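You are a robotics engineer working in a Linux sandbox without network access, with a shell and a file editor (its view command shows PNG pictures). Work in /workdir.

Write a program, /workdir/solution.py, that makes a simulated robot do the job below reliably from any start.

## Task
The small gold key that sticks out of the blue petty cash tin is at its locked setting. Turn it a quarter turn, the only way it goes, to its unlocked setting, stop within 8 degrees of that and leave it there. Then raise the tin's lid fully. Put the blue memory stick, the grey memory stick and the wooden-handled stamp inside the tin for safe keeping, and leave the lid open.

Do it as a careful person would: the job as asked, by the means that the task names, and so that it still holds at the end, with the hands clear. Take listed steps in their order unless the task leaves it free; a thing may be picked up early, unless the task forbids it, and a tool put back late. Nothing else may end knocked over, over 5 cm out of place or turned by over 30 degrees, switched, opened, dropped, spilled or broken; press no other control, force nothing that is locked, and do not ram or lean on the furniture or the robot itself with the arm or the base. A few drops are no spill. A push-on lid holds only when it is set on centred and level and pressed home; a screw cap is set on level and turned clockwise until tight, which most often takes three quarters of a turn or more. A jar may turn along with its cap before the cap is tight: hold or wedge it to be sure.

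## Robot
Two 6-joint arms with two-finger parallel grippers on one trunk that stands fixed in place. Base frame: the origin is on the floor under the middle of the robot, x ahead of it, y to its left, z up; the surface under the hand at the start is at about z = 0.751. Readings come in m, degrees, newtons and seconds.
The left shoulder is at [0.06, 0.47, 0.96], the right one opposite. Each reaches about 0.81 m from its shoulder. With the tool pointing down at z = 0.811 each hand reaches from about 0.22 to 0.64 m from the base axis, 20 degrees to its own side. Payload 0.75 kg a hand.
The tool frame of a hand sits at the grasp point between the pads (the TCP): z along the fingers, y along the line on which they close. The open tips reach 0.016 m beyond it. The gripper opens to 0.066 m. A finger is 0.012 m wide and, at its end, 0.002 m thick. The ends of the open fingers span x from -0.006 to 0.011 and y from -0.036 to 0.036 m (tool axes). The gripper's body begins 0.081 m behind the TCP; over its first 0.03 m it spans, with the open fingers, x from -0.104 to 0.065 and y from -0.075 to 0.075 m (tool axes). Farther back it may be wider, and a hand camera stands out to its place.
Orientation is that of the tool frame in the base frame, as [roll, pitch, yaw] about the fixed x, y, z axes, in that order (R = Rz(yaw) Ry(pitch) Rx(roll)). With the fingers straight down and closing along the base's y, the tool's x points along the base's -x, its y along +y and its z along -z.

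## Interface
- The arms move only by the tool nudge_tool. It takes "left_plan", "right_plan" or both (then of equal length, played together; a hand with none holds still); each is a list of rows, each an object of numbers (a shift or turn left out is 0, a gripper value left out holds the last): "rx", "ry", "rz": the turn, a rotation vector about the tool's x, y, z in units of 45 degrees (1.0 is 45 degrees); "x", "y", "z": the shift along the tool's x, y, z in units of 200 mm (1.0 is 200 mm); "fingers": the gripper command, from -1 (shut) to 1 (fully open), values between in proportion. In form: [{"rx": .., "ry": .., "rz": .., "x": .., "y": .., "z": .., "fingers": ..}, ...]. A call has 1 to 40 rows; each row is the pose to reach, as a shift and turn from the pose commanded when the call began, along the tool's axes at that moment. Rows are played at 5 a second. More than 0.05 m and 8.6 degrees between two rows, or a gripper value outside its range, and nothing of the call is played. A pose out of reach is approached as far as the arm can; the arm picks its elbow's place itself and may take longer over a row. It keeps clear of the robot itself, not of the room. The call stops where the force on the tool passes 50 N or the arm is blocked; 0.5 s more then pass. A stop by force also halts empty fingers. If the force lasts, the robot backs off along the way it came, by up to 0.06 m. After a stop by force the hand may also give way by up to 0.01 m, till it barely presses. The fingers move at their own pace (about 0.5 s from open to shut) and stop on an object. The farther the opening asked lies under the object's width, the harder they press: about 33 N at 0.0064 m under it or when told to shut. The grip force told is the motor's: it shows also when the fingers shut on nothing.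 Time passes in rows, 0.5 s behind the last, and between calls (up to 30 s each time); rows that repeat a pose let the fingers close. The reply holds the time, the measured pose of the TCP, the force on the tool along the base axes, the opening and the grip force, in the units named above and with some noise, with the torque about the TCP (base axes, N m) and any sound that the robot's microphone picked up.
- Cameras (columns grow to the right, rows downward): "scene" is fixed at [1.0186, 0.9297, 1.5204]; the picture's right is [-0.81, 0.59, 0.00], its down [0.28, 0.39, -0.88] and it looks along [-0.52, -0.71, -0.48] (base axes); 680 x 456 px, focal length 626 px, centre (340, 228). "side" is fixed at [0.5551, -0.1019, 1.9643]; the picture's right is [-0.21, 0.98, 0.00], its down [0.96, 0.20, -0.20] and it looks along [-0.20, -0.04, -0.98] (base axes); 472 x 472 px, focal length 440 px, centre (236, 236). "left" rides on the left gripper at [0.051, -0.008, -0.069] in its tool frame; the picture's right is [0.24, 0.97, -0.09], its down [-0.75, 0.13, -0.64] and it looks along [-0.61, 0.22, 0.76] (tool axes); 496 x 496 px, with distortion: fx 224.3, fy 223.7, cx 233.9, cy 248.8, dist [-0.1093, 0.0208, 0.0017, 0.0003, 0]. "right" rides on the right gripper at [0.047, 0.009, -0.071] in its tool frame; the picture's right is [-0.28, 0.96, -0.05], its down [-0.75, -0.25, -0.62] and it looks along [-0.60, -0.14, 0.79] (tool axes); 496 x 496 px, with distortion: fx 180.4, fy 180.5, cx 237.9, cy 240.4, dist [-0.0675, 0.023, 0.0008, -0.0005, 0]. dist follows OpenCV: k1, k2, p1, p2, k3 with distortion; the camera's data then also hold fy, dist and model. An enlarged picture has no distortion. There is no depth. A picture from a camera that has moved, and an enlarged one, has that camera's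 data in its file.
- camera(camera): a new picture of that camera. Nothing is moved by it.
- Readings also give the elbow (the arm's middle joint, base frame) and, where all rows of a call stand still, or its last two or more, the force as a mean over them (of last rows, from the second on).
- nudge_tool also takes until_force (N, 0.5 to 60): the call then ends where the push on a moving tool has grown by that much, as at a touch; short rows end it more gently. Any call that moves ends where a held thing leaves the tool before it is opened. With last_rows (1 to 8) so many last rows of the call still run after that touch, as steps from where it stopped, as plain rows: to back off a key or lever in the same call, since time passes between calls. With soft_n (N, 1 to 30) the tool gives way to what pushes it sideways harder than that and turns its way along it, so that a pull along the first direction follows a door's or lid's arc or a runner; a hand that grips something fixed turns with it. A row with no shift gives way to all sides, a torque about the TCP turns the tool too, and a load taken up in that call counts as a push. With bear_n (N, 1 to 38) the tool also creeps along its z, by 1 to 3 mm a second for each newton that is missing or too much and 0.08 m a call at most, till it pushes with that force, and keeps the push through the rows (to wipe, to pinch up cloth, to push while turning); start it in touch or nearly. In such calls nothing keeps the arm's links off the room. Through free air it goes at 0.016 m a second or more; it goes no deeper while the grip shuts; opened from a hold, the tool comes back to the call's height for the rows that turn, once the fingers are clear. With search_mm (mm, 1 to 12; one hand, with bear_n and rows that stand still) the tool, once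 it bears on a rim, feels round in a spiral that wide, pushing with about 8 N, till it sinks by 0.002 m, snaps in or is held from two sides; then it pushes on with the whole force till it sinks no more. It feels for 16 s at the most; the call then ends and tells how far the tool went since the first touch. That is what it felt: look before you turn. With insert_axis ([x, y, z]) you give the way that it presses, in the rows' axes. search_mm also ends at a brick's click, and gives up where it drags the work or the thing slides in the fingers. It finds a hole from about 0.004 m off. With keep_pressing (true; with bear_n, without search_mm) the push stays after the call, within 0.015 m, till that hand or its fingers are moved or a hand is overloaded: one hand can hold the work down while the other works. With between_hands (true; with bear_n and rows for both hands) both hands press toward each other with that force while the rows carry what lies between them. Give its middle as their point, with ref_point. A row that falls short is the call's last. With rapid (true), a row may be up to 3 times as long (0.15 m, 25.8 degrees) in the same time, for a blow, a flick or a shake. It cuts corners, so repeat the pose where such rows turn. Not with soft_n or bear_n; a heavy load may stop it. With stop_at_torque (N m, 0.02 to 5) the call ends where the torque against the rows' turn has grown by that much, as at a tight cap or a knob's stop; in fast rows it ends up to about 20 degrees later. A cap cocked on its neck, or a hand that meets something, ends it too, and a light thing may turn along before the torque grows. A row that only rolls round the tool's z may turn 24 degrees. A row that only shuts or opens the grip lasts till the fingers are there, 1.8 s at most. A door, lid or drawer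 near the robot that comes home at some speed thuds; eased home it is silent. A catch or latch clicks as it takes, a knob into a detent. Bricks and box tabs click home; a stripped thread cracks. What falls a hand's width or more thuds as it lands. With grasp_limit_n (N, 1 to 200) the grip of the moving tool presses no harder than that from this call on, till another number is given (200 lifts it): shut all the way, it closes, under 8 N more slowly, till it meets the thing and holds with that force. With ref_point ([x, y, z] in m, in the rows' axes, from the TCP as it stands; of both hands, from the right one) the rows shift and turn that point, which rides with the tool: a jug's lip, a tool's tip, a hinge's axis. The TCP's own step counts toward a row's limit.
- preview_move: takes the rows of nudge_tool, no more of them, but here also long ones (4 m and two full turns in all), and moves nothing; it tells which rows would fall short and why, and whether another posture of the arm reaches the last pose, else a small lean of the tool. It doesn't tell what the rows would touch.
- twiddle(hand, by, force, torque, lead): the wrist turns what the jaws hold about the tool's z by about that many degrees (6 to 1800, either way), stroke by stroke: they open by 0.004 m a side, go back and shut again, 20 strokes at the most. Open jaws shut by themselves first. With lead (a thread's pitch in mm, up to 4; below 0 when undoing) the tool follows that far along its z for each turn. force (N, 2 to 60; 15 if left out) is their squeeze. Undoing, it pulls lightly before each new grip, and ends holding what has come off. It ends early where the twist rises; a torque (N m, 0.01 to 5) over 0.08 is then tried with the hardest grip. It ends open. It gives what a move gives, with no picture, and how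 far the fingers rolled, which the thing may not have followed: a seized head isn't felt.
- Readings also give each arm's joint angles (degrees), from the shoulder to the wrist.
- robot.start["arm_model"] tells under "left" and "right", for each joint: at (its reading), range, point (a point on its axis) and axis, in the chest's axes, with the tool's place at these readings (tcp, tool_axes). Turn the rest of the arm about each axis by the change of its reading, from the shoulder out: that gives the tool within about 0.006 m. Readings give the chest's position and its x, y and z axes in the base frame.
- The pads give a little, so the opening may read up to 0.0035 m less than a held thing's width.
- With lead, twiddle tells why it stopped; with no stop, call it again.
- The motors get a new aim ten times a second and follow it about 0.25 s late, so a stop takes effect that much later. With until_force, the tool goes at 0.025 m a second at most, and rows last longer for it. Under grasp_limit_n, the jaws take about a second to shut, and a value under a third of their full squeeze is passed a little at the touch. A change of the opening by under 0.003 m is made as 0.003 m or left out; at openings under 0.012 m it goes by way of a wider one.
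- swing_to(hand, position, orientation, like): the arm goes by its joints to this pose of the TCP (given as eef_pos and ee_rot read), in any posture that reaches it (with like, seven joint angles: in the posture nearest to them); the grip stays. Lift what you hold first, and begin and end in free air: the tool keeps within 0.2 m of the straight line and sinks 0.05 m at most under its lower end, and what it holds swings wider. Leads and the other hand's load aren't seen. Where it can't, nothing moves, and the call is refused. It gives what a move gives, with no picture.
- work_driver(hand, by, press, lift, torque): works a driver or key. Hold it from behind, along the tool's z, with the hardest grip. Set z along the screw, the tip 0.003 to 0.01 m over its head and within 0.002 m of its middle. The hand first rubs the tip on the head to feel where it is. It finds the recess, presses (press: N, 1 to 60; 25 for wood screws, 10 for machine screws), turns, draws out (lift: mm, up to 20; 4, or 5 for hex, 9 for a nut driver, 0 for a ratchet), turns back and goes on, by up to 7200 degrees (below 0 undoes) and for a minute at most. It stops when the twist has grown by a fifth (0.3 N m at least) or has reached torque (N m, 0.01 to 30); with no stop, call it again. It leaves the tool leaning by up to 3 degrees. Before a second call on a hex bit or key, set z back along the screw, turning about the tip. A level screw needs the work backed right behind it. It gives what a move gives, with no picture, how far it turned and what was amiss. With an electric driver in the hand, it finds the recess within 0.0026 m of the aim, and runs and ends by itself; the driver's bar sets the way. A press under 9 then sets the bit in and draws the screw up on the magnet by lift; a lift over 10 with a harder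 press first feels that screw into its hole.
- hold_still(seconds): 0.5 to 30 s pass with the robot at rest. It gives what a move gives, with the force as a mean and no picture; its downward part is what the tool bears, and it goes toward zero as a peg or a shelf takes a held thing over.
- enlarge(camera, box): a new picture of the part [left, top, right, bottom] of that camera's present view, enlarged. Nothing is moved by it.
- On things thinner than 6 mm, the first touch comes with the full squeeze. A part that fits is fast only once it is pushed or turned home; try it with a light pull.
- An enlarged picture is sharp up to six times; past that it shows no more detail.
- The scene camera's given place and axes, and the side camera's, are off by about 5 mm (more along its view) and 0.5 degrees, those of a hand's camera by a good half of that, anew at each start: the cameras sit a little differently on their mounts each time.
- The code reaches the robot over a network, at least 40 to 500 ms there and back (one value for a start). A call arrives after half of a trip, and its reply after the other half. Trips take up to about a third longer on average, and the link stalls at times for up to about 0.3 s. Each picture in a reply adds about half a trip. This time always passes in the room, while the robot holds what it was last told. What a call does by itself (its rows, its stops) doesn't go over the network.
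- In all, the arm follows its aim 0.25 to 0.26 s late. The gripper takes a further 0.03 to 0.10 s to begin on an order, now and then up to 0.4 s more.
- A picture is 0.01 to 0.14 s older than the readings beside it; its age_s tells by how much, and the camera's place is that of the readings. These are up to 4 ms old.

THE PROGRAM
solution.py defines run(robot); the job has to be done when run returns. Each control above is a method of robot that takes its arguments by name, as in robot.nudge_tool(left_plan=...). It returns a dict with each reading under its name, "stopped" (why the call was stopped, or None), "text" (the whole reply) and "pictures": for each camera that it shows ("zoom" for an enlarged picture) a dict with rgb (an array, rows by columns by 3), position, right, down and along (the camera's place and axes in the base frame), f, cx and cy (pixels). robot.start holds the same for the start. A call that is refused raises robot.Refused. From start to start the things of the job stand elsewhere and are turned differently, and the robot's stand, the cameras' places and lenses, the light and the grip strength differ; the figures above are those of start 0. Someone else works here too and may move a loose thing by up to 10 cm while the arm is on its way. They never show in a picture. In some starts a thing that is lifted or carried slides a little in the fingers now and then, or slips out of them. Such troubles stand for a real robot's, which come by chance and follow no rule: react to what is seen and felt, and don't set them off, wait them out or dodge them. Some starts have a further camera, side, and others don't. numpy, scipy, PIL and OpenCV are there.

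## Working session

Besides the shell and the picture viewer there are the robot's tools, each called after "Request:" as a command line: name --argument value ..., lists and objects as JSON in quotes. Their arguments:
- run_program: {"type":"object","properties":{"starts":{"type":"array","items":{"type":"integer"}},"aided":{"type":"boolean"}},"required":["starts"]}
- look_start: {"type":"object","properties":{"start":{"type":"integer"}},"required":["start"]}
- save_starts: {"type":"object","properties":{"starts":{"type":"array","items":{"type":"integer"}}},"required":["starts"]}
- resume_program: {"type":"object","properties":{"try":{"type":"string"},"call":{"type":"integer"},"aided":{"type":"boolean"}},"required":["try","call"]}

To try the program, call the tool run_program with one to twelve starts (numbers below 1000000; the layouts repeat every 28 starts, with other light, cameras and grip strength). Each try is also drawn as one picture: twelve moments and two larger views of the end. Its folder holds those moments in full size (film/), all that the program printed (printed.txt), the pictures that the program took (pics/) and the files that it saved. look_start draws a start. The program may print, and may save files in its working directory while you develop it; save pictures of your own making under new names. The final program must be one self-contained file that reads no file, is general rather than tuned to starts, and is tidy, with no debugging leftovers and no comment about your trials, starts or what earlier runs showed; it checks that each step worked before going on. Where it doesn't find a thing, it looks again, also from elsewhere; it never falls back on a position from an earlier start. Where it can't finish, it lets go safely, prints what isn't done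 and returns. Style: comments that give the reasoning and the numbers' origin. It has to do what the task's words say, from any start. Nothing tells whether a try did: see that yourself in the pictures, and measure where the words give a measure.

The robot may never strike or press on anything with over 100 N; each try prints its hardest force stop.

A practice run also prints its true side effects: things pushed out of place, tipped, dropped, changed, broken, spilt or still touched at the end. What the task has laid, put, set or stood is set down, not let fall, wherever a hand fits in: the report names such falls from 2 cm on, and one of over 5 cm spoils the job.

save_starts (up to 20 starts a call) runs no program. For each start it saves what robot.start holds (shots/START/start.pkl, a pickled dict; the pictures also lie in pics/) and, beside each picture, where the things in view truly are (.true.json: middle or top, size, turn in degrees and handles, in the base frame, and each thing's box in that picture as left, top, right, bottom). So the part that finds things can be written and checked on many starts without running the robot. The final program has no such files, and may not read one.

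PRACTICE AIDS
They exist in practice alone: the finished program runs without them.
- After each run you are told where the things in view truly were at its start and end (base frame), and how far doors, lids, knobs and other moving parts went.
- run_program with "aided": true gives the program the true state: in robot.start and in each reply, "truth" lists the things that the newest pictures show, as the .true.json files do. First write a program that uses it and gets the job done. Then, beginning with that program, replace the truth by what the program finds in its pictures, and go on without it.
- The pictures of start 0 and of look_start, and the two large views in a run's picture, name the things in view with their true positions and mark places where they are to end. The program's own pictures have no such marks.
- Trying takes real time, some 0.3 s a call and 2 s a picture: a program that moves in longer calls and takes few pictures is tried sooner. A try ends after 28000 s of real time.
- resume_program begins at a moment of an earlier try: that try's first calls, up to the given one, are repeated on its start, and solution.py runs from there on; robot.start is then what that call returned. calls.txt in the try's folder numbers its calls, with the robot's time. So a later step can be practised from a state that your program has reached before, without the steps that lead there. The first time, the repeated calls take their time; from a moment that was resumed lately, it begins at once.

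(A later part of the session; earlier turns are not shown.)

```bash
cd /workdir && cat src/*.py | cmp - solution.py && echo SAME && wc solution.py && ls runs | tail -14 && python3 -m py_compile solution.py && echo OK
```

```text
SAME
 1696 10314 83825 solution.py
060_start53982
060_start987652
061_start140008
061_start210019
061_start280004
061_start28024
061_start350027
061_start420000
061_start490001
061_start560003
061_start630009
061_start700013
061_start70018
061_start770016
OK
```

View /workdir/runs/061_start70018/film.png

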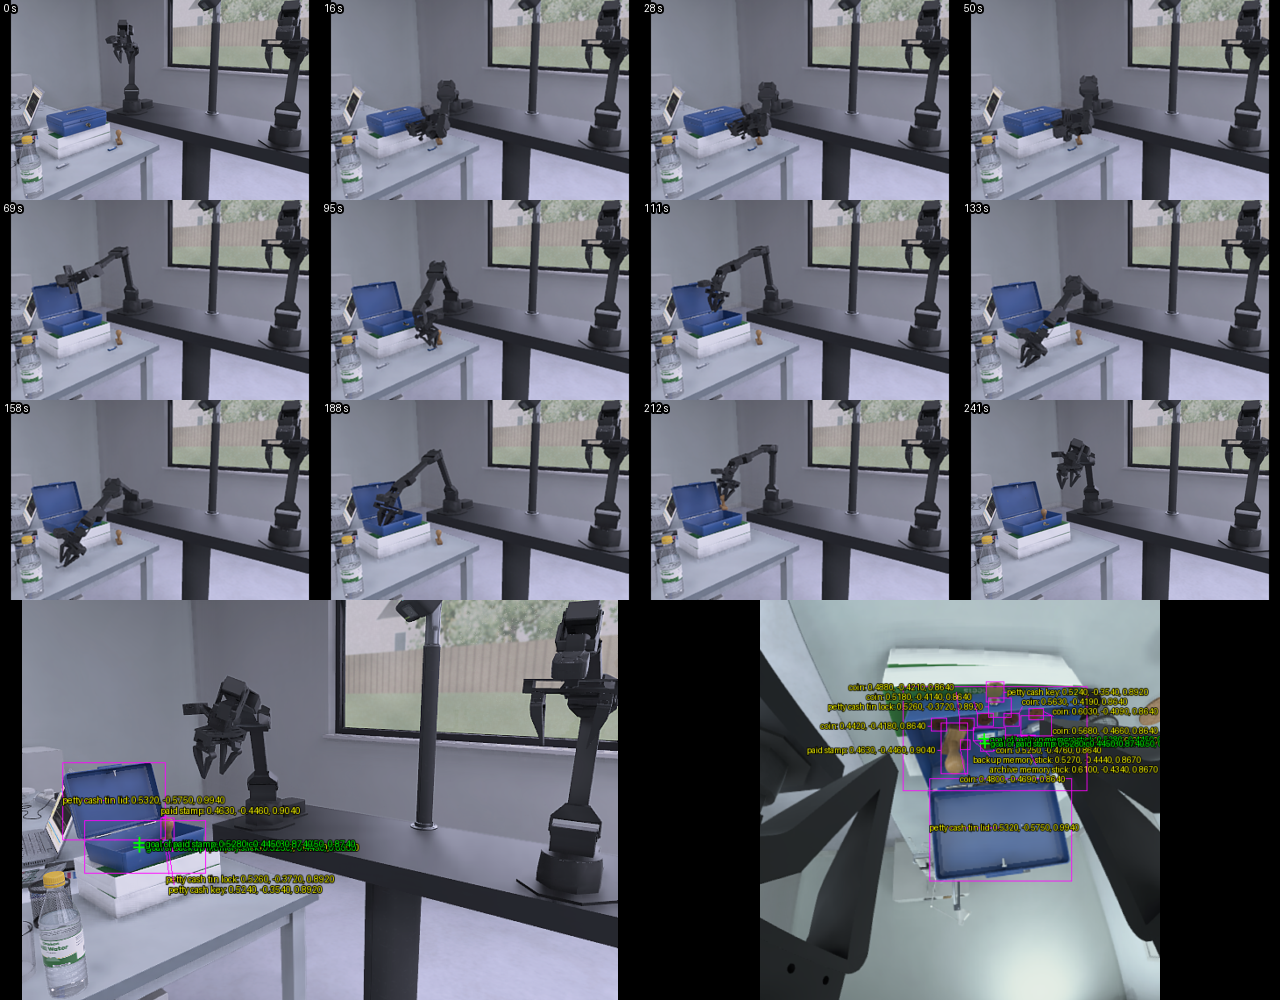

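View /workdir/runs/061_start140008/film.png

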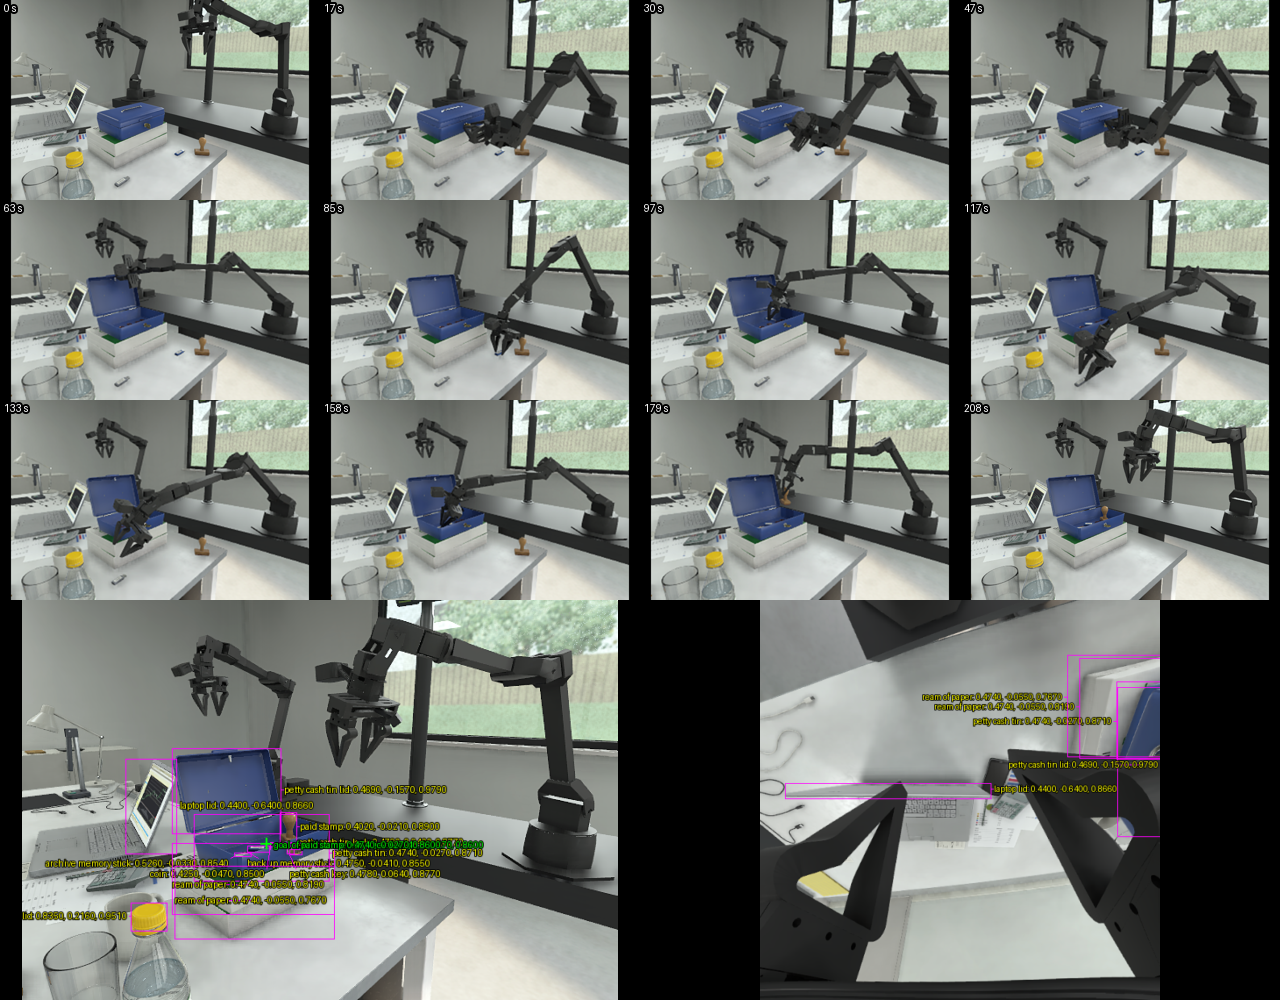

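```bash
cd /workdir && ls runs/061_start70018; for s in runs/061_*; do echo "$s $(wc -l < $s/calls.txt) printed: $(wc -c < $s/printed.txt)"; done; echo; cut -c1-220 runs/061_start70018/calls.txt | sed -n 75,135p
```

```text
calls.txt
film
film.png
pics
printed.txt
solution.py
runs/061_start140008 146 printed: 0
runs/061_start210019 120 printed: 0
runs/061_start280004 123 printed: 0
runs/061_start28024 119 printed: 0
runs/061_start350027 114 printed: 0
runs/061_start420000 129 printed: 0
runs/061_start490001 113 printed: 0
runs/061_start560003 126 printed: 0
runs/061_start630009 114 printed: 0
runs/061_start700013 121 printed: 0
runs/061_start70018 160 printed: 0
runs/061_start770016 136 printed: 0

75 125.5 s enlarge
76 127.7 s nudge_tool
77 127.8 s enlarge
78 129.1 s nudge_tool
79 129.9 s nudge_tool
80 131.0 s nudge_tool
81 131.9 s nudge_tool
82 132.7 s nudge_tool
83 133.8 s nudge_tool
84 134.6 s nudge_tool
85 135.4 s nudge_tool
86 136.5 s nudge_tool
87 137.5 s nudge_tool
88 139.3 s nudge_tool
89 142.0 s nudge_tool
90 142.1 s enlarge
91 145.6 s nudge_tool
92 145.7 s enlarge
93 148.2 s nudge_tool
94 148.3 s enlarge
95 149.6 s nudge_tool
96 150.4 s nudge_tool
97 151.5 s nudge_tool
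98 152.3 s nudge_tool
99 153.2 s nudge_tool
100 154.1 s nudge_tool
101 155.1 s nudge_tool
102 156.0 s nudge_tool
103 157.1 s nudge_tool
104 158.1 s nudge_tool
105 160.1 s nudge_tool
106 162.5 s nudge_tool
107 162.7 s enlarge
108 166.0 s nudge_tool
109 166.1 s enlarge
110 169.0 s nudge_tool
111 169.2 s enlarge
112 170.4 s nudge_tool
113 171.2 s nudge_tool
114 172.3 s nudge_tool
115 173.1 s nudge_tool
116 173.9 s nudge_tool
117 174.8 s nudge_tool
118 175.8 s nudge_tool
119 176.8 s nudge_tool
120 177.7 s nudge_tool
121 178.7 s nudge_tool
122 181.6 s nudge_tool
123 184.7 s nudge_tool
124 184.8 s enlarge
125 186.5 s nudge_tool
126 187.6 s nudge_tool
127 188.4 s nudge_tool
128 189.2 s nudge_tool
129 190.0 s nudge_tool
130 190.9 s nudge_tool
131 191.7 s nudge_tool
132 193.2 s nudge_tool
133 195.3 s nudge_tool
134 196.3 s nudge_tool
135 196.4 s enlarge
```

```bash
cd /workdir && cut -c1-220 runs/061_start140008/calls.txt | sed -n 70,120p; ls runs/061_start70018/pics | grep png | tr '\n' ' '; echo; ls runs/061_start140008/pics | grep png | tr '\n' ' '; ls src
```

```text
70 101.1 s nudge_tool
71 102.1 s nudge_tool
72 104.2 s nudge_tool
73 105.2 s nudge_tool
74 105.4 s enlarge
75 110.3 s nudge_tool
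76 110.4 s enlarge
77 112.6 s nudge_tool
78 112.7 s enlarge
79 114.1 s nudge_tool
80 114.9 s nudge_tool
81 115.8 s nudge_tool
82 116.8 s nudge_tool
83 117.7 s nudge_tool
84 118.5 s nudge_tool
85 119.4 s nudge_tool
86 120.2 s nudge_tool
87 121.1 s nudge_tool
88 121.9 s nudge_tool
89 123.0 s nudge_tool
90 124.0 s nudge_tool
91 125.9 s nudge_tool
92 128.5 s nudge_tool
93 128.7 s enlarge
94 133.4 s nudge_tool
95 133.6 s enlarge
96 136.7 s nudge_tool
97 136.8 s enlarge
98 138.3 s nudge_tool
99 139.3 s nudge_tool
100 140.3 s nudge_tool
101 141.1 s nudge_tool
102 142.0 s nudge_tool
103 142.8 s nudge_tool
104 143.7 s nudge_tool
105 144.8 s nudge_tool
106 145.6 s nudge_tool
107 146.7 s nudge_tool
108 149.5 s nudge_tool
109 152.0 s nudge_tool
110 152.2 s enlarge
111 153.9 s nudge_tool
112 155.0 s nudge_tool
113 155.8 s nudge_tool
114 156.7 s nudge_tool
115 157.5 s nudge_tool
116 158.4 s nudge_tool
117 159.4 s nudge_tool
118 161.6 s nudge_tool
119 162.6 s nudge_tool
120 162.8 s enlarge
000_left.png 000_right.png 000_scene.png 000_side.png 001_zoom.png 002_zoom.png 006_zoom.png 009_zoom.png 011_zoom.png 023_zoom.png 026_zoom.png 036_zoom.png 038_zoom.png 041_zoom.png 047_zoom.png 059_zoom.png 063_zoom.png 065_zoom.png 080_zoom.png 090_zoom.png 093_zoom.png 095_zoom.png 110_zoom.png 112_zoom.png 114_zoom.png 129_zoom.png 131_zoom.png 134_zoom.png 148_zoom.png 160_zoom.png 163_zoom.png 165_zoom.png 172_zoom.png 180_zoom.png 183_zoom.png 185_zoom.png 187_zoom.png 
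000_left.png 000_right.png 000_scene.png 000_side.png 001_zoom.png 002_zoom.png 006_zoom.png 009_zoom.png 011_zoom.png 022_zoom.png 031_zoom.png 042_zoom.png 044_zoom.png 050_zoom.png 062_zoom.png 065_zoom.png 067_zoom.png 079_zoom.png 090_zoom.png 093_zoom.png 095_zoom.png 112_zoom.png 115_zoom.png 117_zoom.png 132_zoom.png 143_zoom.png 146_zoom.png 148_zoom.png 155_zoom.png 165_zoom.png 167_zoom.png 169_zoom.png 172_zoom.png 10_base.py
20_view.py
30_arm.py
40_tin.py
50_things.py
60_job.py
```

```bash
cd /workdir && cat src/*.py | cmp - solution.py && cmp solution.py runs/061_start70018/solution.py && echo SAME && python3 - <<'E'
from PIL import Image, ImageDraw
def sheet(run, names, out):
    W=400
    S=Image.new('RGB',(W*4,W*((len(names)+3)//4)))
    for i,n in enumerate(names):
        im=Image.open(f'runs/{run}/pics/{n}_zoom.png').convert('RGB'); im.thumbnail((W,W))
        ImageDraw.Draw(im).text((4,4),n,fill=(255,255,0))
        S.paste(im,(W*(i%4),W*(i//4)))
    S.save(out)
sheet('061_start70018',['093','095','110','112','114','129','131','134','148','160'],'/tmp/retry_70018.png')
sheet('061_start140008',['093','095','112','115','117','132','143'],'/tmp/retry_140008.png')
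E
for s in runs/061_*; do echo "$s enlarge calls: $(grep -c enlarge $s/calls.txt)  at: $(grep enlarge $s/calls.txt | cut -d' ' -f1 | tr '\n' ' ')"; done
```

```text
SAME
runs/061_start140008 enlarge calls: 29  at: 1 2 5 7 9 18 26 35 37 42 51 53 55 65 74 76 78 93 95 97 110 120 122 124 130 139 141 143 145 
runs/061_start210019 enlarge calls: 27  at: 1 2 5 7 9 15 20 27 29 34 43 45 47 58 67 69 71 73 84 93 95 97 103 113 115 117 119 
runs/061_start280004 enlarge calls: 26  at: 1 2 5 7 9 16 21 30 32 40 49 51 53 64 72 74 76 87 96 98 100 107 116 118 120 122 
runs/061_start28024 enlarge calls: 28  at: 1 2 5 7 9 15 23 25 30 39 41 43 45 47 57 66 68 70 72 84 93 95 97 103 112 114 116 118 
runs/061_start350027 enlarge calls: 25  at: 1 2 5 7 9 14 21 23 30 39 41 43 54 63 65 67 79 88 90 92 98 107 109 111 113 
runs/061_start420000 enlarge calls: 29  at: 1 2 5 7 9 16 23 32 34 39 48 50 52 55 57 59 70 77 79 81 93 103 105 107 113 122 124 126 128 
runs/061_start490001 enlarge calls: 26  at: 1 2 5 7 9 14 22 24 29 38 40 42 52 59 61 63 65 77 86 88 90 96 106 108 110 112 
runs/061_start560003 enlarge calls: 29  at: 1 2 5 7 9 16 21 29 31 36 45 47 49 60 69 71 73 75 86 95 97 99 101 107 117 119 121 123 125 
runs/061_start630009 enlarge calls: 25  at: 1 2 5 7 9 15 24 26 31 40 42 44 54 63 65 67 79 88 90 92 98 107 109 111 113 
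runs/061_start700013 enlarge calls: 25  at: 1 2 5 7 9 17 26 28 35 44 46 48 59 69 71 73 86 95 97 99 105 114 116 118 120 
runs/061_start70018 enlarge calls: 33  at: 1 2 5 7 9 19 21 29 31 33 38 47 50 52 64 73 75 77 90 92 94 107 109 111 124 135 137 139 145 153 155 157 159 
runs/061_start770016 enlarge calls: 30  at: 1 2 5 7 9 17 23 30 32 38 47 49 51 54 56 58 69 77 79 81 93 102 104 106 113 122 124 126 128 135 
```

```bash
cd /workdir && cat src/60_job.py
```

```text
# ---------------------------------------------------------------- the job

FACING = frame(-Y, -UP)  # in the tin's axes: fingers toward its front, hand camera below them
FLOOR = 0.004            # the height of the tin's floor; the coins on it are 2 mm thick
LID_OPEN = 105           # where the lid meets its stop
HOOKED, FORKED, LEAD = 63, 75, 7  # angles on the lid's arc: see Job.lip_pose
LID_RESTS = [0, *range(75, LID_OPEN + 1, 3)]  # in between it falls shut
OVERVIEW = [-0.03, 0.22, 0.24], 70  # a place and pitch from which the hand camera sees all
KEY_RESTS = range(0, 101, 5)  # the lock's 90 degrees and the key's play in it
CRANKS = 0, 1, 1.4, 1.8, 2.2, 1.2, 1.6, 2, 2.4, 2.8, 2, 2.8  # how hard the key is cranked, try by try
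KEY_SLACK = 27           # a key that hasn't moved the lock springs back to less than this
TOUCH = 44               # what a plan costs in which the hand just touches something


def priced(choices, scales):
    """Options for Job.choose: each number of a choice costs 1 where it equals its scale."""
    return [(np.sum(np.divide(choice, scales) ** 2), choice) for choice in choices]


def turned(pose, axes, vector):
    """A pose turned by a rotation vector that is given in other axes, about their origin."""
    return axes * Pose(0 * UP, turn(vector)) * axes.inverse() * pose


def tips_at(point, R):
    """The tool pose with these axes that puts the middle of the fingertips at a point."""
    return Pose(point - R @ [PAD_X, 0, TIP], R)


class Job:
    def __init__(self, robot):
        self.robot = robot
        self.lenses = robot.start["pictures"]
        self.fixed = [name for name in ("scene", "side") if name in self.lenses]
        self.arms = [Arm(robot, side) for side in ("left", "right")]
        self.arm = self.looked_from = self.view = None
        self.belief = Belief()
        self.reams = None
        self.key_at_stop = False
        self.cranks = iter(CRANKS)
        self.desk_error = 0.0  # how much higher than believed the desk was felt to be
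        self.stamp = Stamp("stamp")
        self.things = [Stick("blue memory stick", True), Stick("grey memory stick", False), self.stamp]
        self.held = None       # the thing in the hand, its pose in the tool's axes, and the grasp

    # ------------------------------------------------------------ looking at the tin

    def picture(self, kind="hand", point=None, radius=None):
        """A sharp, undistorted view from a camera: all of it, or of what is around a point."""
        name = self.arm.side if kind == "hand" else kind
        lens = self.lenses[name]
        size = np.array(lens["rgb"].shape[1::-1])
        box = np.r_[0, 0, size]
        if point is not None:
            eye = Pose(lens["position"], np.column_stack([lens[k] for k in ("right", "down", "along")]))
            if kind == "hand":
                eye = self.arm.now * self.arm.at_start.inverse() * eye
            x, y, depth = eye.local(point)
            if depth > 0.01:
                half = size * np.clip(lens["f"] * radius / depth / size[1], 1 / 12, 0.5)
                middle = np.array([x, y]) * lens["f"] / depth + [lens["cx"], lens["cy"]]
                middle = np.clip(middle, half, size - half)
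                box = np.r_[middle - half, middle + half]
        reply = self.robot.enlarge(camera=name, box=[int(round(edge)) for edge in box])
        view = self.belief.set_camera(View(reply["pictures"]["zoom"], kind, self.arm))
        if kind == "hand":
            hide_fingers(view)
        self.view = view
        return view

    def believe(self, belief):
        self.belief = belief
        if self.arm:
            self.arm.misread = belief.x[belief.JOINTS].copy()

    def track(self, view):
        """Update the belief from a view of the tin. Tells whether the tin was as expected."""
        belief = self.belief
        if view.kind == "hand":
            # Play in the joints changes their misreading a little as they move.
            moved = np.abs(view.read_q - self.looked_from).max()
            belief.loosen(belief.JOINTS, min(0.1 + 0.01 * moved, 0.35))
            self.looked_from = view.read_q
        marks = [LOCK, [0, HALF_DEPTH, RIM]]
        J = jacobian(lambda x: belief.set_camera(view, x).pose.local(belief.placed(marks, [BODY, LID], x)),
                     belief.x, belief.SPREAD * 0.01)
        spread = np.sqrt(np.einsum("mik,kl,mil->m", J, belief.cov, J).max())
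        spread *= view.f / np.linalg.norm(belief.placed(LOCK) - view.pose.p)
        fitted, share = belief.match(view, tin_edges, min(2.2 * spread + 6, 50))
        if share > 0.45:
            self.believe(fitted)
        self.belief.set_camera(view)
        return share > 0.45

    def search_tin(self, view, height=None):
        """Find the shut tin anywhere in a view, key toward the camera. Tells whether it is there."""
        best, most = None, 0.45
        for guess in tin_guesses(view, height):
            if level_pose(guess[:3], guess[3]).local(view.pose.p)[1] < 0:
                guess[3] -= 180
            belief = self.belief.copy()
            belief.forget_tin(guess)
            belief, share = belief.match(view, tin_edges, 0.03 * view.scale(guess[:3]))
            if share > most:
                best, most = belief, share
            if share > 0.7:
                break
        if best:
            self.believe(best)
        self.belief.set_camera(view)
        return best is not None

    def find_tin(self):
        """Seek the tin with the fixed cameras, and failing that with each hand's, high over the desk."""
        for name in self.fixed:
            if self.search_tin(View(self.lenses[name], name)) or self.search_tin(self.picture(name)):
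                view = self.picture(name, self.belief.placed([0, 0, 0.04]), 0.17)
                if self.track(view) or self.search_tin(view):
                    return view
        for arm, yaw in itertools.product(self.arms, (0, 45)):
            self.take(arm)
            waist = rot(UP, -np.sign(arm.shoulder[1]) * yaw)
            arm.move(Pose(arm.shoulder + waist @ [0.33, 0, 0.21], waist @ frame(-UP + 0.25 * X, -X)), speed=0.2)
            view = self.picture()
            if self.search_tin(view):
                return view
        raise Failure("the tin wasn't found")

    def check_tin(self):
        """Look at the shut tin from the hand; if it has been moved, find it again."""
        view = self.picture()
        self.seat_camera(view)
        if not (self.track(view) or self.search_tin(view, self.belief.tin.p[2])):
            raise Failure("the tin is lost from sight")
        return view

    def measure(self, which, angles):
        """Look at which of these angles the lid or the key is, and where the tin has slid to."""
        view = self.picture()
        for slid in (0.003, 0.03):
            self.belief.x[which] = best_angle(view, self.belief, which, angles)
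            self.belief.loosen(which, 3)
            self.belief.loosen(Belief.TIN, slid * np.array([1, 1, 0, 500]))
            if self.track(view):
                return self.belief.x[which]
        raise Failure("the tin isn't as it should be")

    def take(self, arm):
        """Work with this arm from now on, and find by its fingers how its camera sits."""
        if arm is self.arm:
            return
        if self.arm:
            self.arm.move(self.arm.at_start, speed=0.2)
        self.arm, self.looked_from = arm, arm.read_q
        self.belief.forget_arm()
        self.believe(self.belief)
        view = self.picture()
        self.seat_camera(view)
        if self.belief.tin.p.any():
            self.track(view)

    def seat_camera(self, view):
        if self.belief.spread(Belief.CAMERA["hand"])[0] > 0.002 and view.opening > OPEN - 0.002:
            fitted, share = self.belief.match(view, finger_edges, 0.12 * view.f)
            if share > 0.7:
                self.believe(fitted)
            hide_fingers(self.belief.set_camera(view))

    def approach_tin(self):
        """Find the shut tin, take the arm that can best turn its key, and look from the key's side."""
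        self.belief.x[Belief.LID_ANGLE] = 0
        wrong_side = lock_missing(self.find_tin(), self.belief)
        for _ in range(2):
            self.belief.x[Belief.YAW] += 180 * wrong_side
            self.take(min(self.arms, key=lambda arm: self.plan_key(arm)[1]))
            self.look_from(*OVERVIEW)
            wrong_side = lock_missing(self.check_tin(), self.belief)
            if not wrong_side:
                return
        raise Failure("the key wasn't found")

    def survey(self):
        """Look at the tin, its lid, the reams and the loose things from above."""
        if self.reams is None:
            self.approach_tin()
        else:
            self.look_from(*OVERVIEW)
            try:
                self.measure(Belief.LID_ANGLE, LID_RESTS)
            except Failure:
                self.approach_tin()
        self.reams = find_reams(self.view, self.belief)
        for thing in self.things:
            if not thing.handled:
                self.spot(thing, self.view, self.belief.placed([0, 0.15, 0]), 0.33)

    # ------------------------------------------------------------ moving

    @property
    def desk(self):
        return self.belief.tin.p[2] - REAMS[2] + self.desk_error

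    def ground_boxes(self, but=None):
        """The desk, the reams and the loose things, each as (pose, lower corner, upper corner)."""
        boxes = [(level_pose(UP * self.desk, 0), [-2, -2, -1], [2, 2, 0])]
        if self.reams:
            boxes.append((self.reams, -REAMS - 0.003, (REAMS + 0.003) * [1, 1, 0]))
        return boxes + [box for thing in self.things if thing is not but for box in thing.boxes()]

    def tin_boxes(self):
        """The tin's four sloping walls, the key with the lock's cam behind it, and the lid."""
        tin, size = self.belief.tin, np.array([HALF_LENGTH, HALF_DEPTH, RIM]) + 0.002
        boxes = [(tin * level_pose(0 * UP, yaw), low, size) for yaw in (0, 180)
                 for low in ([HALF_LENGTH - 0.011, -HALF_DEPTH, 0], [-HALF_LENGTH, HALF_DEPTH - 0.011, 0])]
        lid = tin * Pose(HINGE, turn(X * self.belief.x[Belief.LID_ANGLE]))
        return boxes + [(tin, [-0.012, 0.084, 0.028], [0.012, 0.114, 0.038]),
                        (tin, [-0.01, 0.055, 0.024], [0.022, 0.084, 0.042]),
                        (lid, [-HALF_LENGTH, 0, -0.003], [HALF_LENGTH, 0.18, 0.035])]

    def choose(self, path, options, boxes, width, arm=None, load=()):
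        """The option (cost, arguments) whose path is cheap, in easy reach and clear of the boxes.

        Gives its arguments and its whole cost. A joint at its limit adds 25, and a touch TOUCH.
        """
        arm, hand = arm or self.arm, hand_points(width)
        points = np.vstack([hand, *load])
        # All should keep 1 cm off, but for the fingertips; the forearm is 6 cm thick.
        margins = np.r_[np.minimum(0.2 * (TIP - hand[:, 2]), 0.01), [0.01] * len(load), [0.04] * 16]
        best, least = None, np.inf
        for cost, arguments in sorted(options, key=lambda option: option[0]):
            if cost >= least:
                break
            poses = path(*arguments)
            angles = arm.solve(poses)
            cost += max(0, 5 - arm.room(angles)) ** 2
            crowding = 0
            for pose, q in zip(poses, angles):
                if cost + crowding >= least:
                    break
                body = np.vstack([pose(points), np.linspace(*arm.chain(q)[1][2:4], 16)])
                lack = max((margins - box_distance(place.local(body), low, high)).max() for place, low, high in boxes)
                crowding = max(crowding, TOUCH * (max(lack, 0) / 0.01) ** 2)
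            if cost + crowding < least:
                best, least = arguments, cost + crowding
        return best, least

    def look_from(self, place, pitch):
        """Go to a reachable pose near a place (in the tin's axes), facing the tin and pitched down."""
        tin = self.belief.tin
        home = unit((self.arm.shoulder - tin(place)) * [1, 1, 0])

        def path(more, yaw, nearer):
            return [Pose(tin(place) + home * nearer, tin.R @ rot(UP, yaw) @ rot(X, pitch + more) @ FACING)]
        ways = itertools.product(range(-30, 31, 10), range(-40, 61, 10), (0, 0.03, 0.06, 0.1, 0.15))
        way, _ = self.choose(path, priced(ways, [15, 20, 0.04]), self.tin_boxes(), OPEN)
        self.travel(*path(*way), OPEN)

    def lifted(self, pose):
        """A pose raised, if need be, till the fingers and their load pass 3 cm over the tin's rim."""
        points = [[PAD_X, side * OPEN / 2, TIP] for side in (-1, 1)]
        if self.held:
            points = np.vstack([points, self.held[1](self.held[0].corners)])
        return self.arm.raised(pose, UP * max(self.belief.tin.p[2] + RIM + 0.03 - pose(points)[:, 2].min(), 0))

    def travel(self, goal, width=None):
        """Go up, over with all joints turning evenly, and down to a pose."""
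        ends = [self.arm.solve([self.lifted(pose)])[0] for pose in (self.arm.now, goal)]
        steps = int(np.abs(ends[1] - ends[0]).max() / 7) + 2
        self.arm.move(*[self.lifted(self.arm.pose(q)) for q in np.linspace(*ends, steps)], goal,
                      speed=0.16, width=width)

    # ------------------------------------------------------------ the key

    def key_pose(self, first, lean, angle, back=0.0):
        """The fingertips over nearly all of the key's bow, turned about the lock, or drawn back."""
        R = rot(UP, lean) @ rot(Y, max(angle, first)) @ FACING
        return tips_at(self.belief.placed(LOCK + Y * (0.009 + back)), self.belief.tin.R @ R)

    def plan_key(self, arm):
        """The wrist's first angle and the hand's lean, both nought if the arm reaches, and the cost."""
        def path(first, lean):
            return [self.key_pose(first, lean, angle, 0.004) for angle in range(0, 121, 30)]
        return self.choose(path, priced(itertools.product(range(0, 25, 4), range(-16, 17)), [8, 1.5]),
                           self.ground_boxes(), 0.02, arm)

    def face_key(self):
        """Bring the half-open fingers up to the key. Gives the plan for turning it, and its angle."""
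        self.look_from([0, 0.165, 0.1], 25)
        self.check_tin()
        plan, _ = self.plan_key(self.arm)
        pose = self.key_pose(*plan, min(self.belief.x[Belief.KEY_ANGLE], 97))
        self.arm.move(self.arm.raised(pose, self.belief.tin.R @ [0, 0.025, 0.01]), width=0.04)
        return plan, self.measure(Belief.KEY_ANGLE, KEY_RESTS)

    def take_key(self, plan, angle):
        pose = self.key_pose(*plan, angle)
        self.arm.move(pose, speed=0.1)
        self.arm.settle(pose)
        self.arm.grip(0)

    def leave_key(self, plan, back):
        """Let go of the key, maybe draw back, and look. Gives the plan for going on, and its angle."""
        swung = abs(plan[1]) > 2  # a leaning hand swings the tin round to it
        self.arm.grip(0.04)
< truncated lines 305-452 >
....pose.p

        def on_reams(places):
            return np.all(np.abs(self.reams.local(places)[..., :2]) < REAMS[:2], -1)

        def near_enough(places):
            return np.linalg.norm(places - self.arm.shoulder, axis=-1) < self.arm.lengths.sum() + 0.02

        def possible(on_level, places):
            """Free and in sight; without its label, a stick is told only from close by or from over 35 degrees."""
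            far = np.linalg.norm(eye - places, axis=-1)
            clear = (far < 0.16) | ((eye - places)[..., 2] > 0.57 * thing.tumbled * far)
            for box, low, high in self.tin_boxes() + [(self.reams, -REAMS, REAMS * [1, 1, 0])]:
                clear &= ~crosses(box.local(eye), box.local(places + 0.008 * UP), low, high)
            for other in self.things:
                if other.stowed:
                    clear &= np.linalg.norm((places - other.pose.p)[..., :2], axis=-1) > 0.015
            return clear & on_level(places)

        levels = [(self.desk, near_enough)]
        if thing.handled:  # the tin's floor is near enough to the top of the reams to stand for both
            levels += [(tin.p[2] + FLOOR, on_reams if thing.tumbled else self.in_tin)]
        return [sighting for height, on_level in levels
                for sighting in thing.sightings(view, np.r_[centre[:2], height], radius, partial(possible, on_level))]

    def spot(self, thing, view, centre, radius):
        """Tells whether a view shows a thing. Less is needed to believe that it still is where it was."""
        return thing.accept([(score + 0.12 * (thing.pose is not None and pose.gap(thing.pose)[0] < 0.015), pose)
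                             for score, pose in self.sightings(thing, view, centre, radius)])

    def glance(self, thing, radius):
        """Look from where the hand is at where a thing should be."""
        view = self.picture("hand", thing.middle(), radius)
        if thing is not self.stamp and not self.stamp.handled:  # it is tall enough to be in the way
            self.spot(self.stamp, view, thing.middle(), 0.2)
        return self.spot(thing, view, thing.middle(), radius + 0.03)

    def look_at(self, point):
        """Take a view from high over a point, which then shows just above the fingers."""
        def path(pitch, yaw):
            R = rot(UP, heading(point - self.arm.shoulder) + yaw) @ rot(Y, -pitch) @ frame(-UP, -X)
            return [self.lifted(Pose(point - R @ [-0.07, 0, 0.21], R))]
        ways = itertools.product(range(0, 51, 5), range(-60, 61, 20))
        way, _ = self.choose(path, priced(ways, [15, 40]), self.tin_boxes(), OPEN)
        self.travel(*path(*way), OPEN)
        view = self.picture()
        self.track(view)
        return view

    def views_about(self, thing):
        """Views in and all about the tin, each with its centre, beginning where a thing last was."""
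        tin = self.belief.tin
        about = [(-0.03, 0.2), (0.15, 0.2), (-0.2, 0.25), (-0.22, 0.05), (0, 0.35), (0.22, 0.1)]
        points = [tin([u, n, -REAMS[2]]) for u, n in about] + [tin.p] * thing.handled
        if thing.pose:
            points += [np.r_[thing.pose.p[:2], self.desk]] * (not self.in_tin(thing.pose.p))
            points.sort(key=lambda point: np.linalg.norm((point - thing.pose.p)[:2]))
        for point in points:
            yield self.look_at(point), point
        for name, side in itertools.product(self.fixed, (-1, 1)):
            point = tin([0.15 * side, 0.15, -REAMS[2]])
            yield self.picture(name, point, 0.22), point

    def search(self, thing):
        """Look for a thing till a sighting is beyond doubt. One that has led nowhere before counts less."""
        sightings = []
        for view, centre in self.views_about(thing):
            sightings += [(score - 0.1 * sum(pose.gap(lead)[0] < 0.025 for lead in thing.leads), pose)
                          for score, pose in self.sightings(thing, view, centre, 0.22)]
            if thing.accept(sightings, least=0.7):
                break
        if thing.accept(sightings):
            thing.leads.append(thing.pose)
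        elif thing.tumbled:
            raise Hopeless("it wasn't found")
        else:
            thing.tumbled = True
            self.search(thing)

    def grasp_pose(self, thing, point, way, width, pitch, lean):
        """The pads on a point, but no deeper than what the thing rests on lets the fingertips go."""
        R = rot(UP, way - 90) @ rot(X, lean) @ rot(Y, -pitch) @ frame(-UP, -X)
        pose = Pose(point - R @ [PAD_X, 0, -0.002], R)
        tips = pose(np.vstack([finger_corners(width, side, 0) for side in (-1, 1)]))
        return pose.shifted(R[:, 2] / R[2, 2] * max(thing.level - tips[:, 2].min(), 0))

    def plan_grasp(self, thing):
        """The poses of a grasp, from the grasp itself upward, the fingers' opening, and the cost.

        The hand has to lean out by about 25 degrees to reach into the tin, so it grasps like that.
        Beyond 50 degrees its camera would touch the desk.
        """
        tin = self.belief.tin
        beyond = tin.local(thing.pose.p) * [1, 1, 0]
        beyond -= np.clip(beyond, [-HALF_LENGTH, -HALF_DEPTH, 0], [HALF_LENGTH, HALF_DEPTH, 0])
        away, now = tin.R @ beyond / max(np.linalg.norm(beyond), 0.001), heading(self.arm.now.R[:, 1])

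        def path(drift, *grasp):
            pose = self.grasp_pose(thing, *grasp)
            poses = [pose] + [self.arm.raised(pose, (UP + drift * away) * height) for height in (0.035, 0.07, 0.1)]
            return poses + [self.lifted(poses[-1])]

        best = None, np.inf, OPEN
        for width in sorted({grip[3] for grip in thing.grips()}):
            opening = min(width + thing.SPARE, OPEN)
            options = [(cost + ((pitch - 25) / 15) ** 2 + (lean / 8) ** 2 + 3 * drift + (wrap(way - now) / 120) ** 2,
                        (drift, point, way, opening, pitch, lean))
                       for cost, point, way, size, leans in thing.grips() if size == width
                       for pitch in range(-20, 51, 5) for lean in leans for drift in (0, 0.3)]
            if best[1] > min(cost for cost, _ in options):
                grasp, cost = self.choose(path, options, self.ground_boxes(thing) + self.tin_boxes(), opening)
                if cost < best[1]:
                    best = path(*grasp), cost, opening
        return best

    def touch_down(self, pose, press):
        """Lower the hand in small steps to about a pose, till it lags by press. Tells whether it did.

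        Friction alone holds it back by up to 3 mm, and by a step more where a joint sticks.
        The arm is so soft that each step of 3 mm is a few newtons.
        """
        slack = 0.003
        steps = (pose.shifted(UP * above) for above in np.arange(0.005, -0.012 - press, -0.003))
        for step in itertools.takewhile(self.arm.reaches, steps):
            self.arm.move(step, speed=0.04)
            lag = self.arm.now.p[2] - step.p[2]
            if lag > max(slack, 0) + press:
                return True
            slack = min(slack, lag)
        return False

    def pick_up(self, thing):
        """Close in on a thing, looking again at each stage, since it may be moved meanwhile."""
        arm = self.arm
        for _ in range(4):
            poses, cost, opening = self.plan_grasp(thing)
            if cost > 2 * TOUCH:
                raise Failure("the hand can't get at it")
            if np.all(np.less(arm.now.gap(poses[3]), [0.045, 30])):
                break
            self.travel(poses[3], OPEN)
            if not self.glance(thing, 0.13):
                self.search(thing)
        arm.move(*poses[3:0:-1], width=opening, speed=0.12 if cost < TOUCH / 2 else 0.05)
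        before = thing.pose
        if not self.glance(thing, 0.07) or np.linalg.norm(before(thing.HOLD) - thing.pose(thing.HOLD)) > 0.015:
            arm.move(*poses[2:4])
            raise Failure("it has moved")
        correction = thing.shift(before)
        grasp, over = correction * poses[0], correction * poses[0].toward(poses[1], 0.45)
        arm.move(over, speed=0.06)
        arm.settle(over, 0.002)
        felt = 0
        if grasp([PAD_X, 0, TIP])[2] > thing.level + 0.012:
            arm.move(grasp, speed=0.04)
        elif self.touch_down(grasp, 0.006):  # 3 mm too high, leaning fingers shut over a stick
            felt = arm.now.p[2] - grasp.p[2]
            arm.play([arm.q])  # stop pressing: fingertips that scrape along would jam
        arm.grip(0)
        if arm.width < 0.004:
            arm.grip(opening)
            arm.move(*poses[1:4])
            raise Failure("the fingers missed it")
        if abs(thing.level - self.desk) < 0.01:
            self.desk_error = np.clip(self.desk_error + felt, -0.005, 0.005)
        thing.pose = thing.pose.shifted(UP * felt)
        self.held = thing, arm.now.inverse() * thing.pose, arm.now
        thing.handled, thing.dropped = True, False
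        arm.move(*poses[1:], speed=0.1)

    def plan_place(self):
        """The pose in which the held thing rests on the tin's floor, clear of the walls and the others.

        The stamp has to be set down upright, so the end of the tin that is nearest is kept for it.
        """
        thing, in_hand, grasp = self.held
        tin, load = self.belief.tin, in_hand(thing.corners)
        near = np.sign(tin.local(self.arm.shoulder)[0])
        others = [other.pose(other.corners) for other in self.things if other.stowed]
        if thing is not self.stamp:
            others += [tin(ring(radius, 0) + [0.07 * near, 0, 0]) for radius in (0.015, 0.032)]
        others, wanted = np.vstack(others + [tin.p + 1])[:, :2], 0.02 if thing is self.stamp else 0.012
        home = heading(self.arm.shoulder - tin.p) - heading(grasp.R @ [1, 0, -1])
        options = []
        for yaw, tilt in itertools.product((0, 20, -20, 40, -40, 65, -65, 90, -90, 135, -135, 180), thing.TILTS):
            R = rot(UP, home + yaw) @ grasp.R @ rot(Y, tilt)
            foot = np.r_[(R @ thing.middle(in_hand))[:2], (load @ R[2]).min()]
            for u, n in itertools.product(np.arange(-0.075, 0.08, 0.015), np.arange(-0.03, 0.04, 0.015)):
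                pose = Pose(tin([u, n, FLOOR]) - foot, R)
                lack = max(wanted - cdist(pose(load)[:, :2], others).min(), 0)
                cost = (yaw / 40) ** 2 + (tilt / 12) ** 2 + (n / 0.03) ** 2 + (lack / 0.002) ** 2
                options.append((cost + 8 * (0.075 - near * u), [pose]))
        boxes = self.tin_boxes() + (self.stamp.boxes() if self.stamp.stowed else [])
        (pose,), cost = self.choose(lambda pose: [pose, self.lifted(pose)], options, boxes,
                                    min(self.arm.width + 0.014, OPEN), load=load)
        return pose, cost

    def set_down(self, pose):
        """Lower the held thing to a pose until it rests, and let go of it."""
        arm, (thing, in_hand, _) = self.arm, self.held
        arm.move(arm.raised(pose, UP * 0.02), speed=0.08)
        self.touch_down(pose.shifted(UP * 0.002), 0.003)
        thing.pose, self.held = arm.now * in_hand, None
        arm.grip(min(arm.width + 0.014, OPEN))
        arm.move(arm.raised(pose, UP * 0.03), arm.raised(pose, UP * 0.085), speed=0.08)

    def put_in(self):
        tin = self.belief.tin
        pose, cost = self.plan_place()
        if cost > 2 * TOUCH:
            raise Failure("there is no place for it in the tin")
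        self.travel(self.lifted(pose))
        if self.arm.width < 0.004:
            raise Stopped("it has slipped out")
        self.belief.loosen(Belief.TIN, [0.002, 0.002, 0, 1])
        self.track(self.picture())
        self.set_down(self.belief.tin * tin.inverse() * pose)

    def let_go(self):
        """Free the hand: what it still holds goes back to where it was taken from."""
        arm = self.arm
        if self.held and arm.width > 0.004:
            self.travel(arm.raised(self.held[2], UP * 0.03))
            self.set_down(self.held[2])
        elif self.held:
            thing, self.held = self.held[0], None
            thing.pose, thing.dropped, thing.tumbled = arm.now, True, True
        if arm.width < 0.025:
            arm.grip(0.03)

    def put_away(self, thing):
        """Take a thing up and set it down in the tin, afresh after each mishap, till it is seen there."""
        seen = thing.pose is not None
        for _ in range(6):
            try:
                self.let_go()
                if not seen:
                    self.search(thing)
                thing.stowed = self.in_tin(thing.middle())
                if thing.stowed:
                    if thing.dropped:
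                        raise Hopeless("it slipped from the fingers and fell into the tin")
                    return
                self.pick_up(thing)
                self.put_in()
                self.arm.grip(OPEN)
                seen = self.glance(thing, 0.07)
            except Hopeless:
                raise
            except Failure:
                seen = False
        raise Failure("it couldn't be put in")

    # ------------------------------------------------------------ the whole

    def back_off(self):
        """Let go and draw the hand clear of what it was working on, as far as that can be done."""
        if self.arm:
            with suppress(Failure):
                self.let_go()
            with suppress(Failure):
                self.arm.move(self.arm.raised(self.arm.now, -0.04 * self.arm.now.R[:, 2]), speed=0.06)

    def open_tin(self):
        """Turn the key and raise the lid, or see that both still are as they should be."""
        for tries_left in (3, 2, 1, 0):
            try:
                self.survey()
                self.turn_key()
                self.raise_lid()
                return
            except Failure as failure:
                if isinstance(failure, Hopeless) or not tries_left:
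                    raise
                self.back_off()

    def work(self):
        self.open_tin()
        for thing in self.things:
            try:
                self.put_away(thing)
            except Failure as failure:
                print(f"Leaving the {thing.name}: {failure}.")
                self.back_off()
        self.open_tin()

    def stand_clear(self):
        if self.arm and self.belief.tin.p.any():
            self.look_from(*OVERVIEW)

    def undone(self):
        steps = {"turning the key": self.unlocked, "raising the lid": self.opened}
        for thing in self.things:
            steps[f"setting the {thing.name} down in the tin"] = thing.stowed and not thing.dropped
        return [step for step, done in steps.items() if not done]


def run(robot):
    job = Job(robot)
    with suppress(Failure, robot.Refused):
        try:
            job.work()
        except (Failure, robot.Refused) as failure:
            print(f"Giving up: {failure}.")
            job.back_off()
        job.stand_clear()
    for step in job.undone():
        print(f"Not done: {step}.")
```

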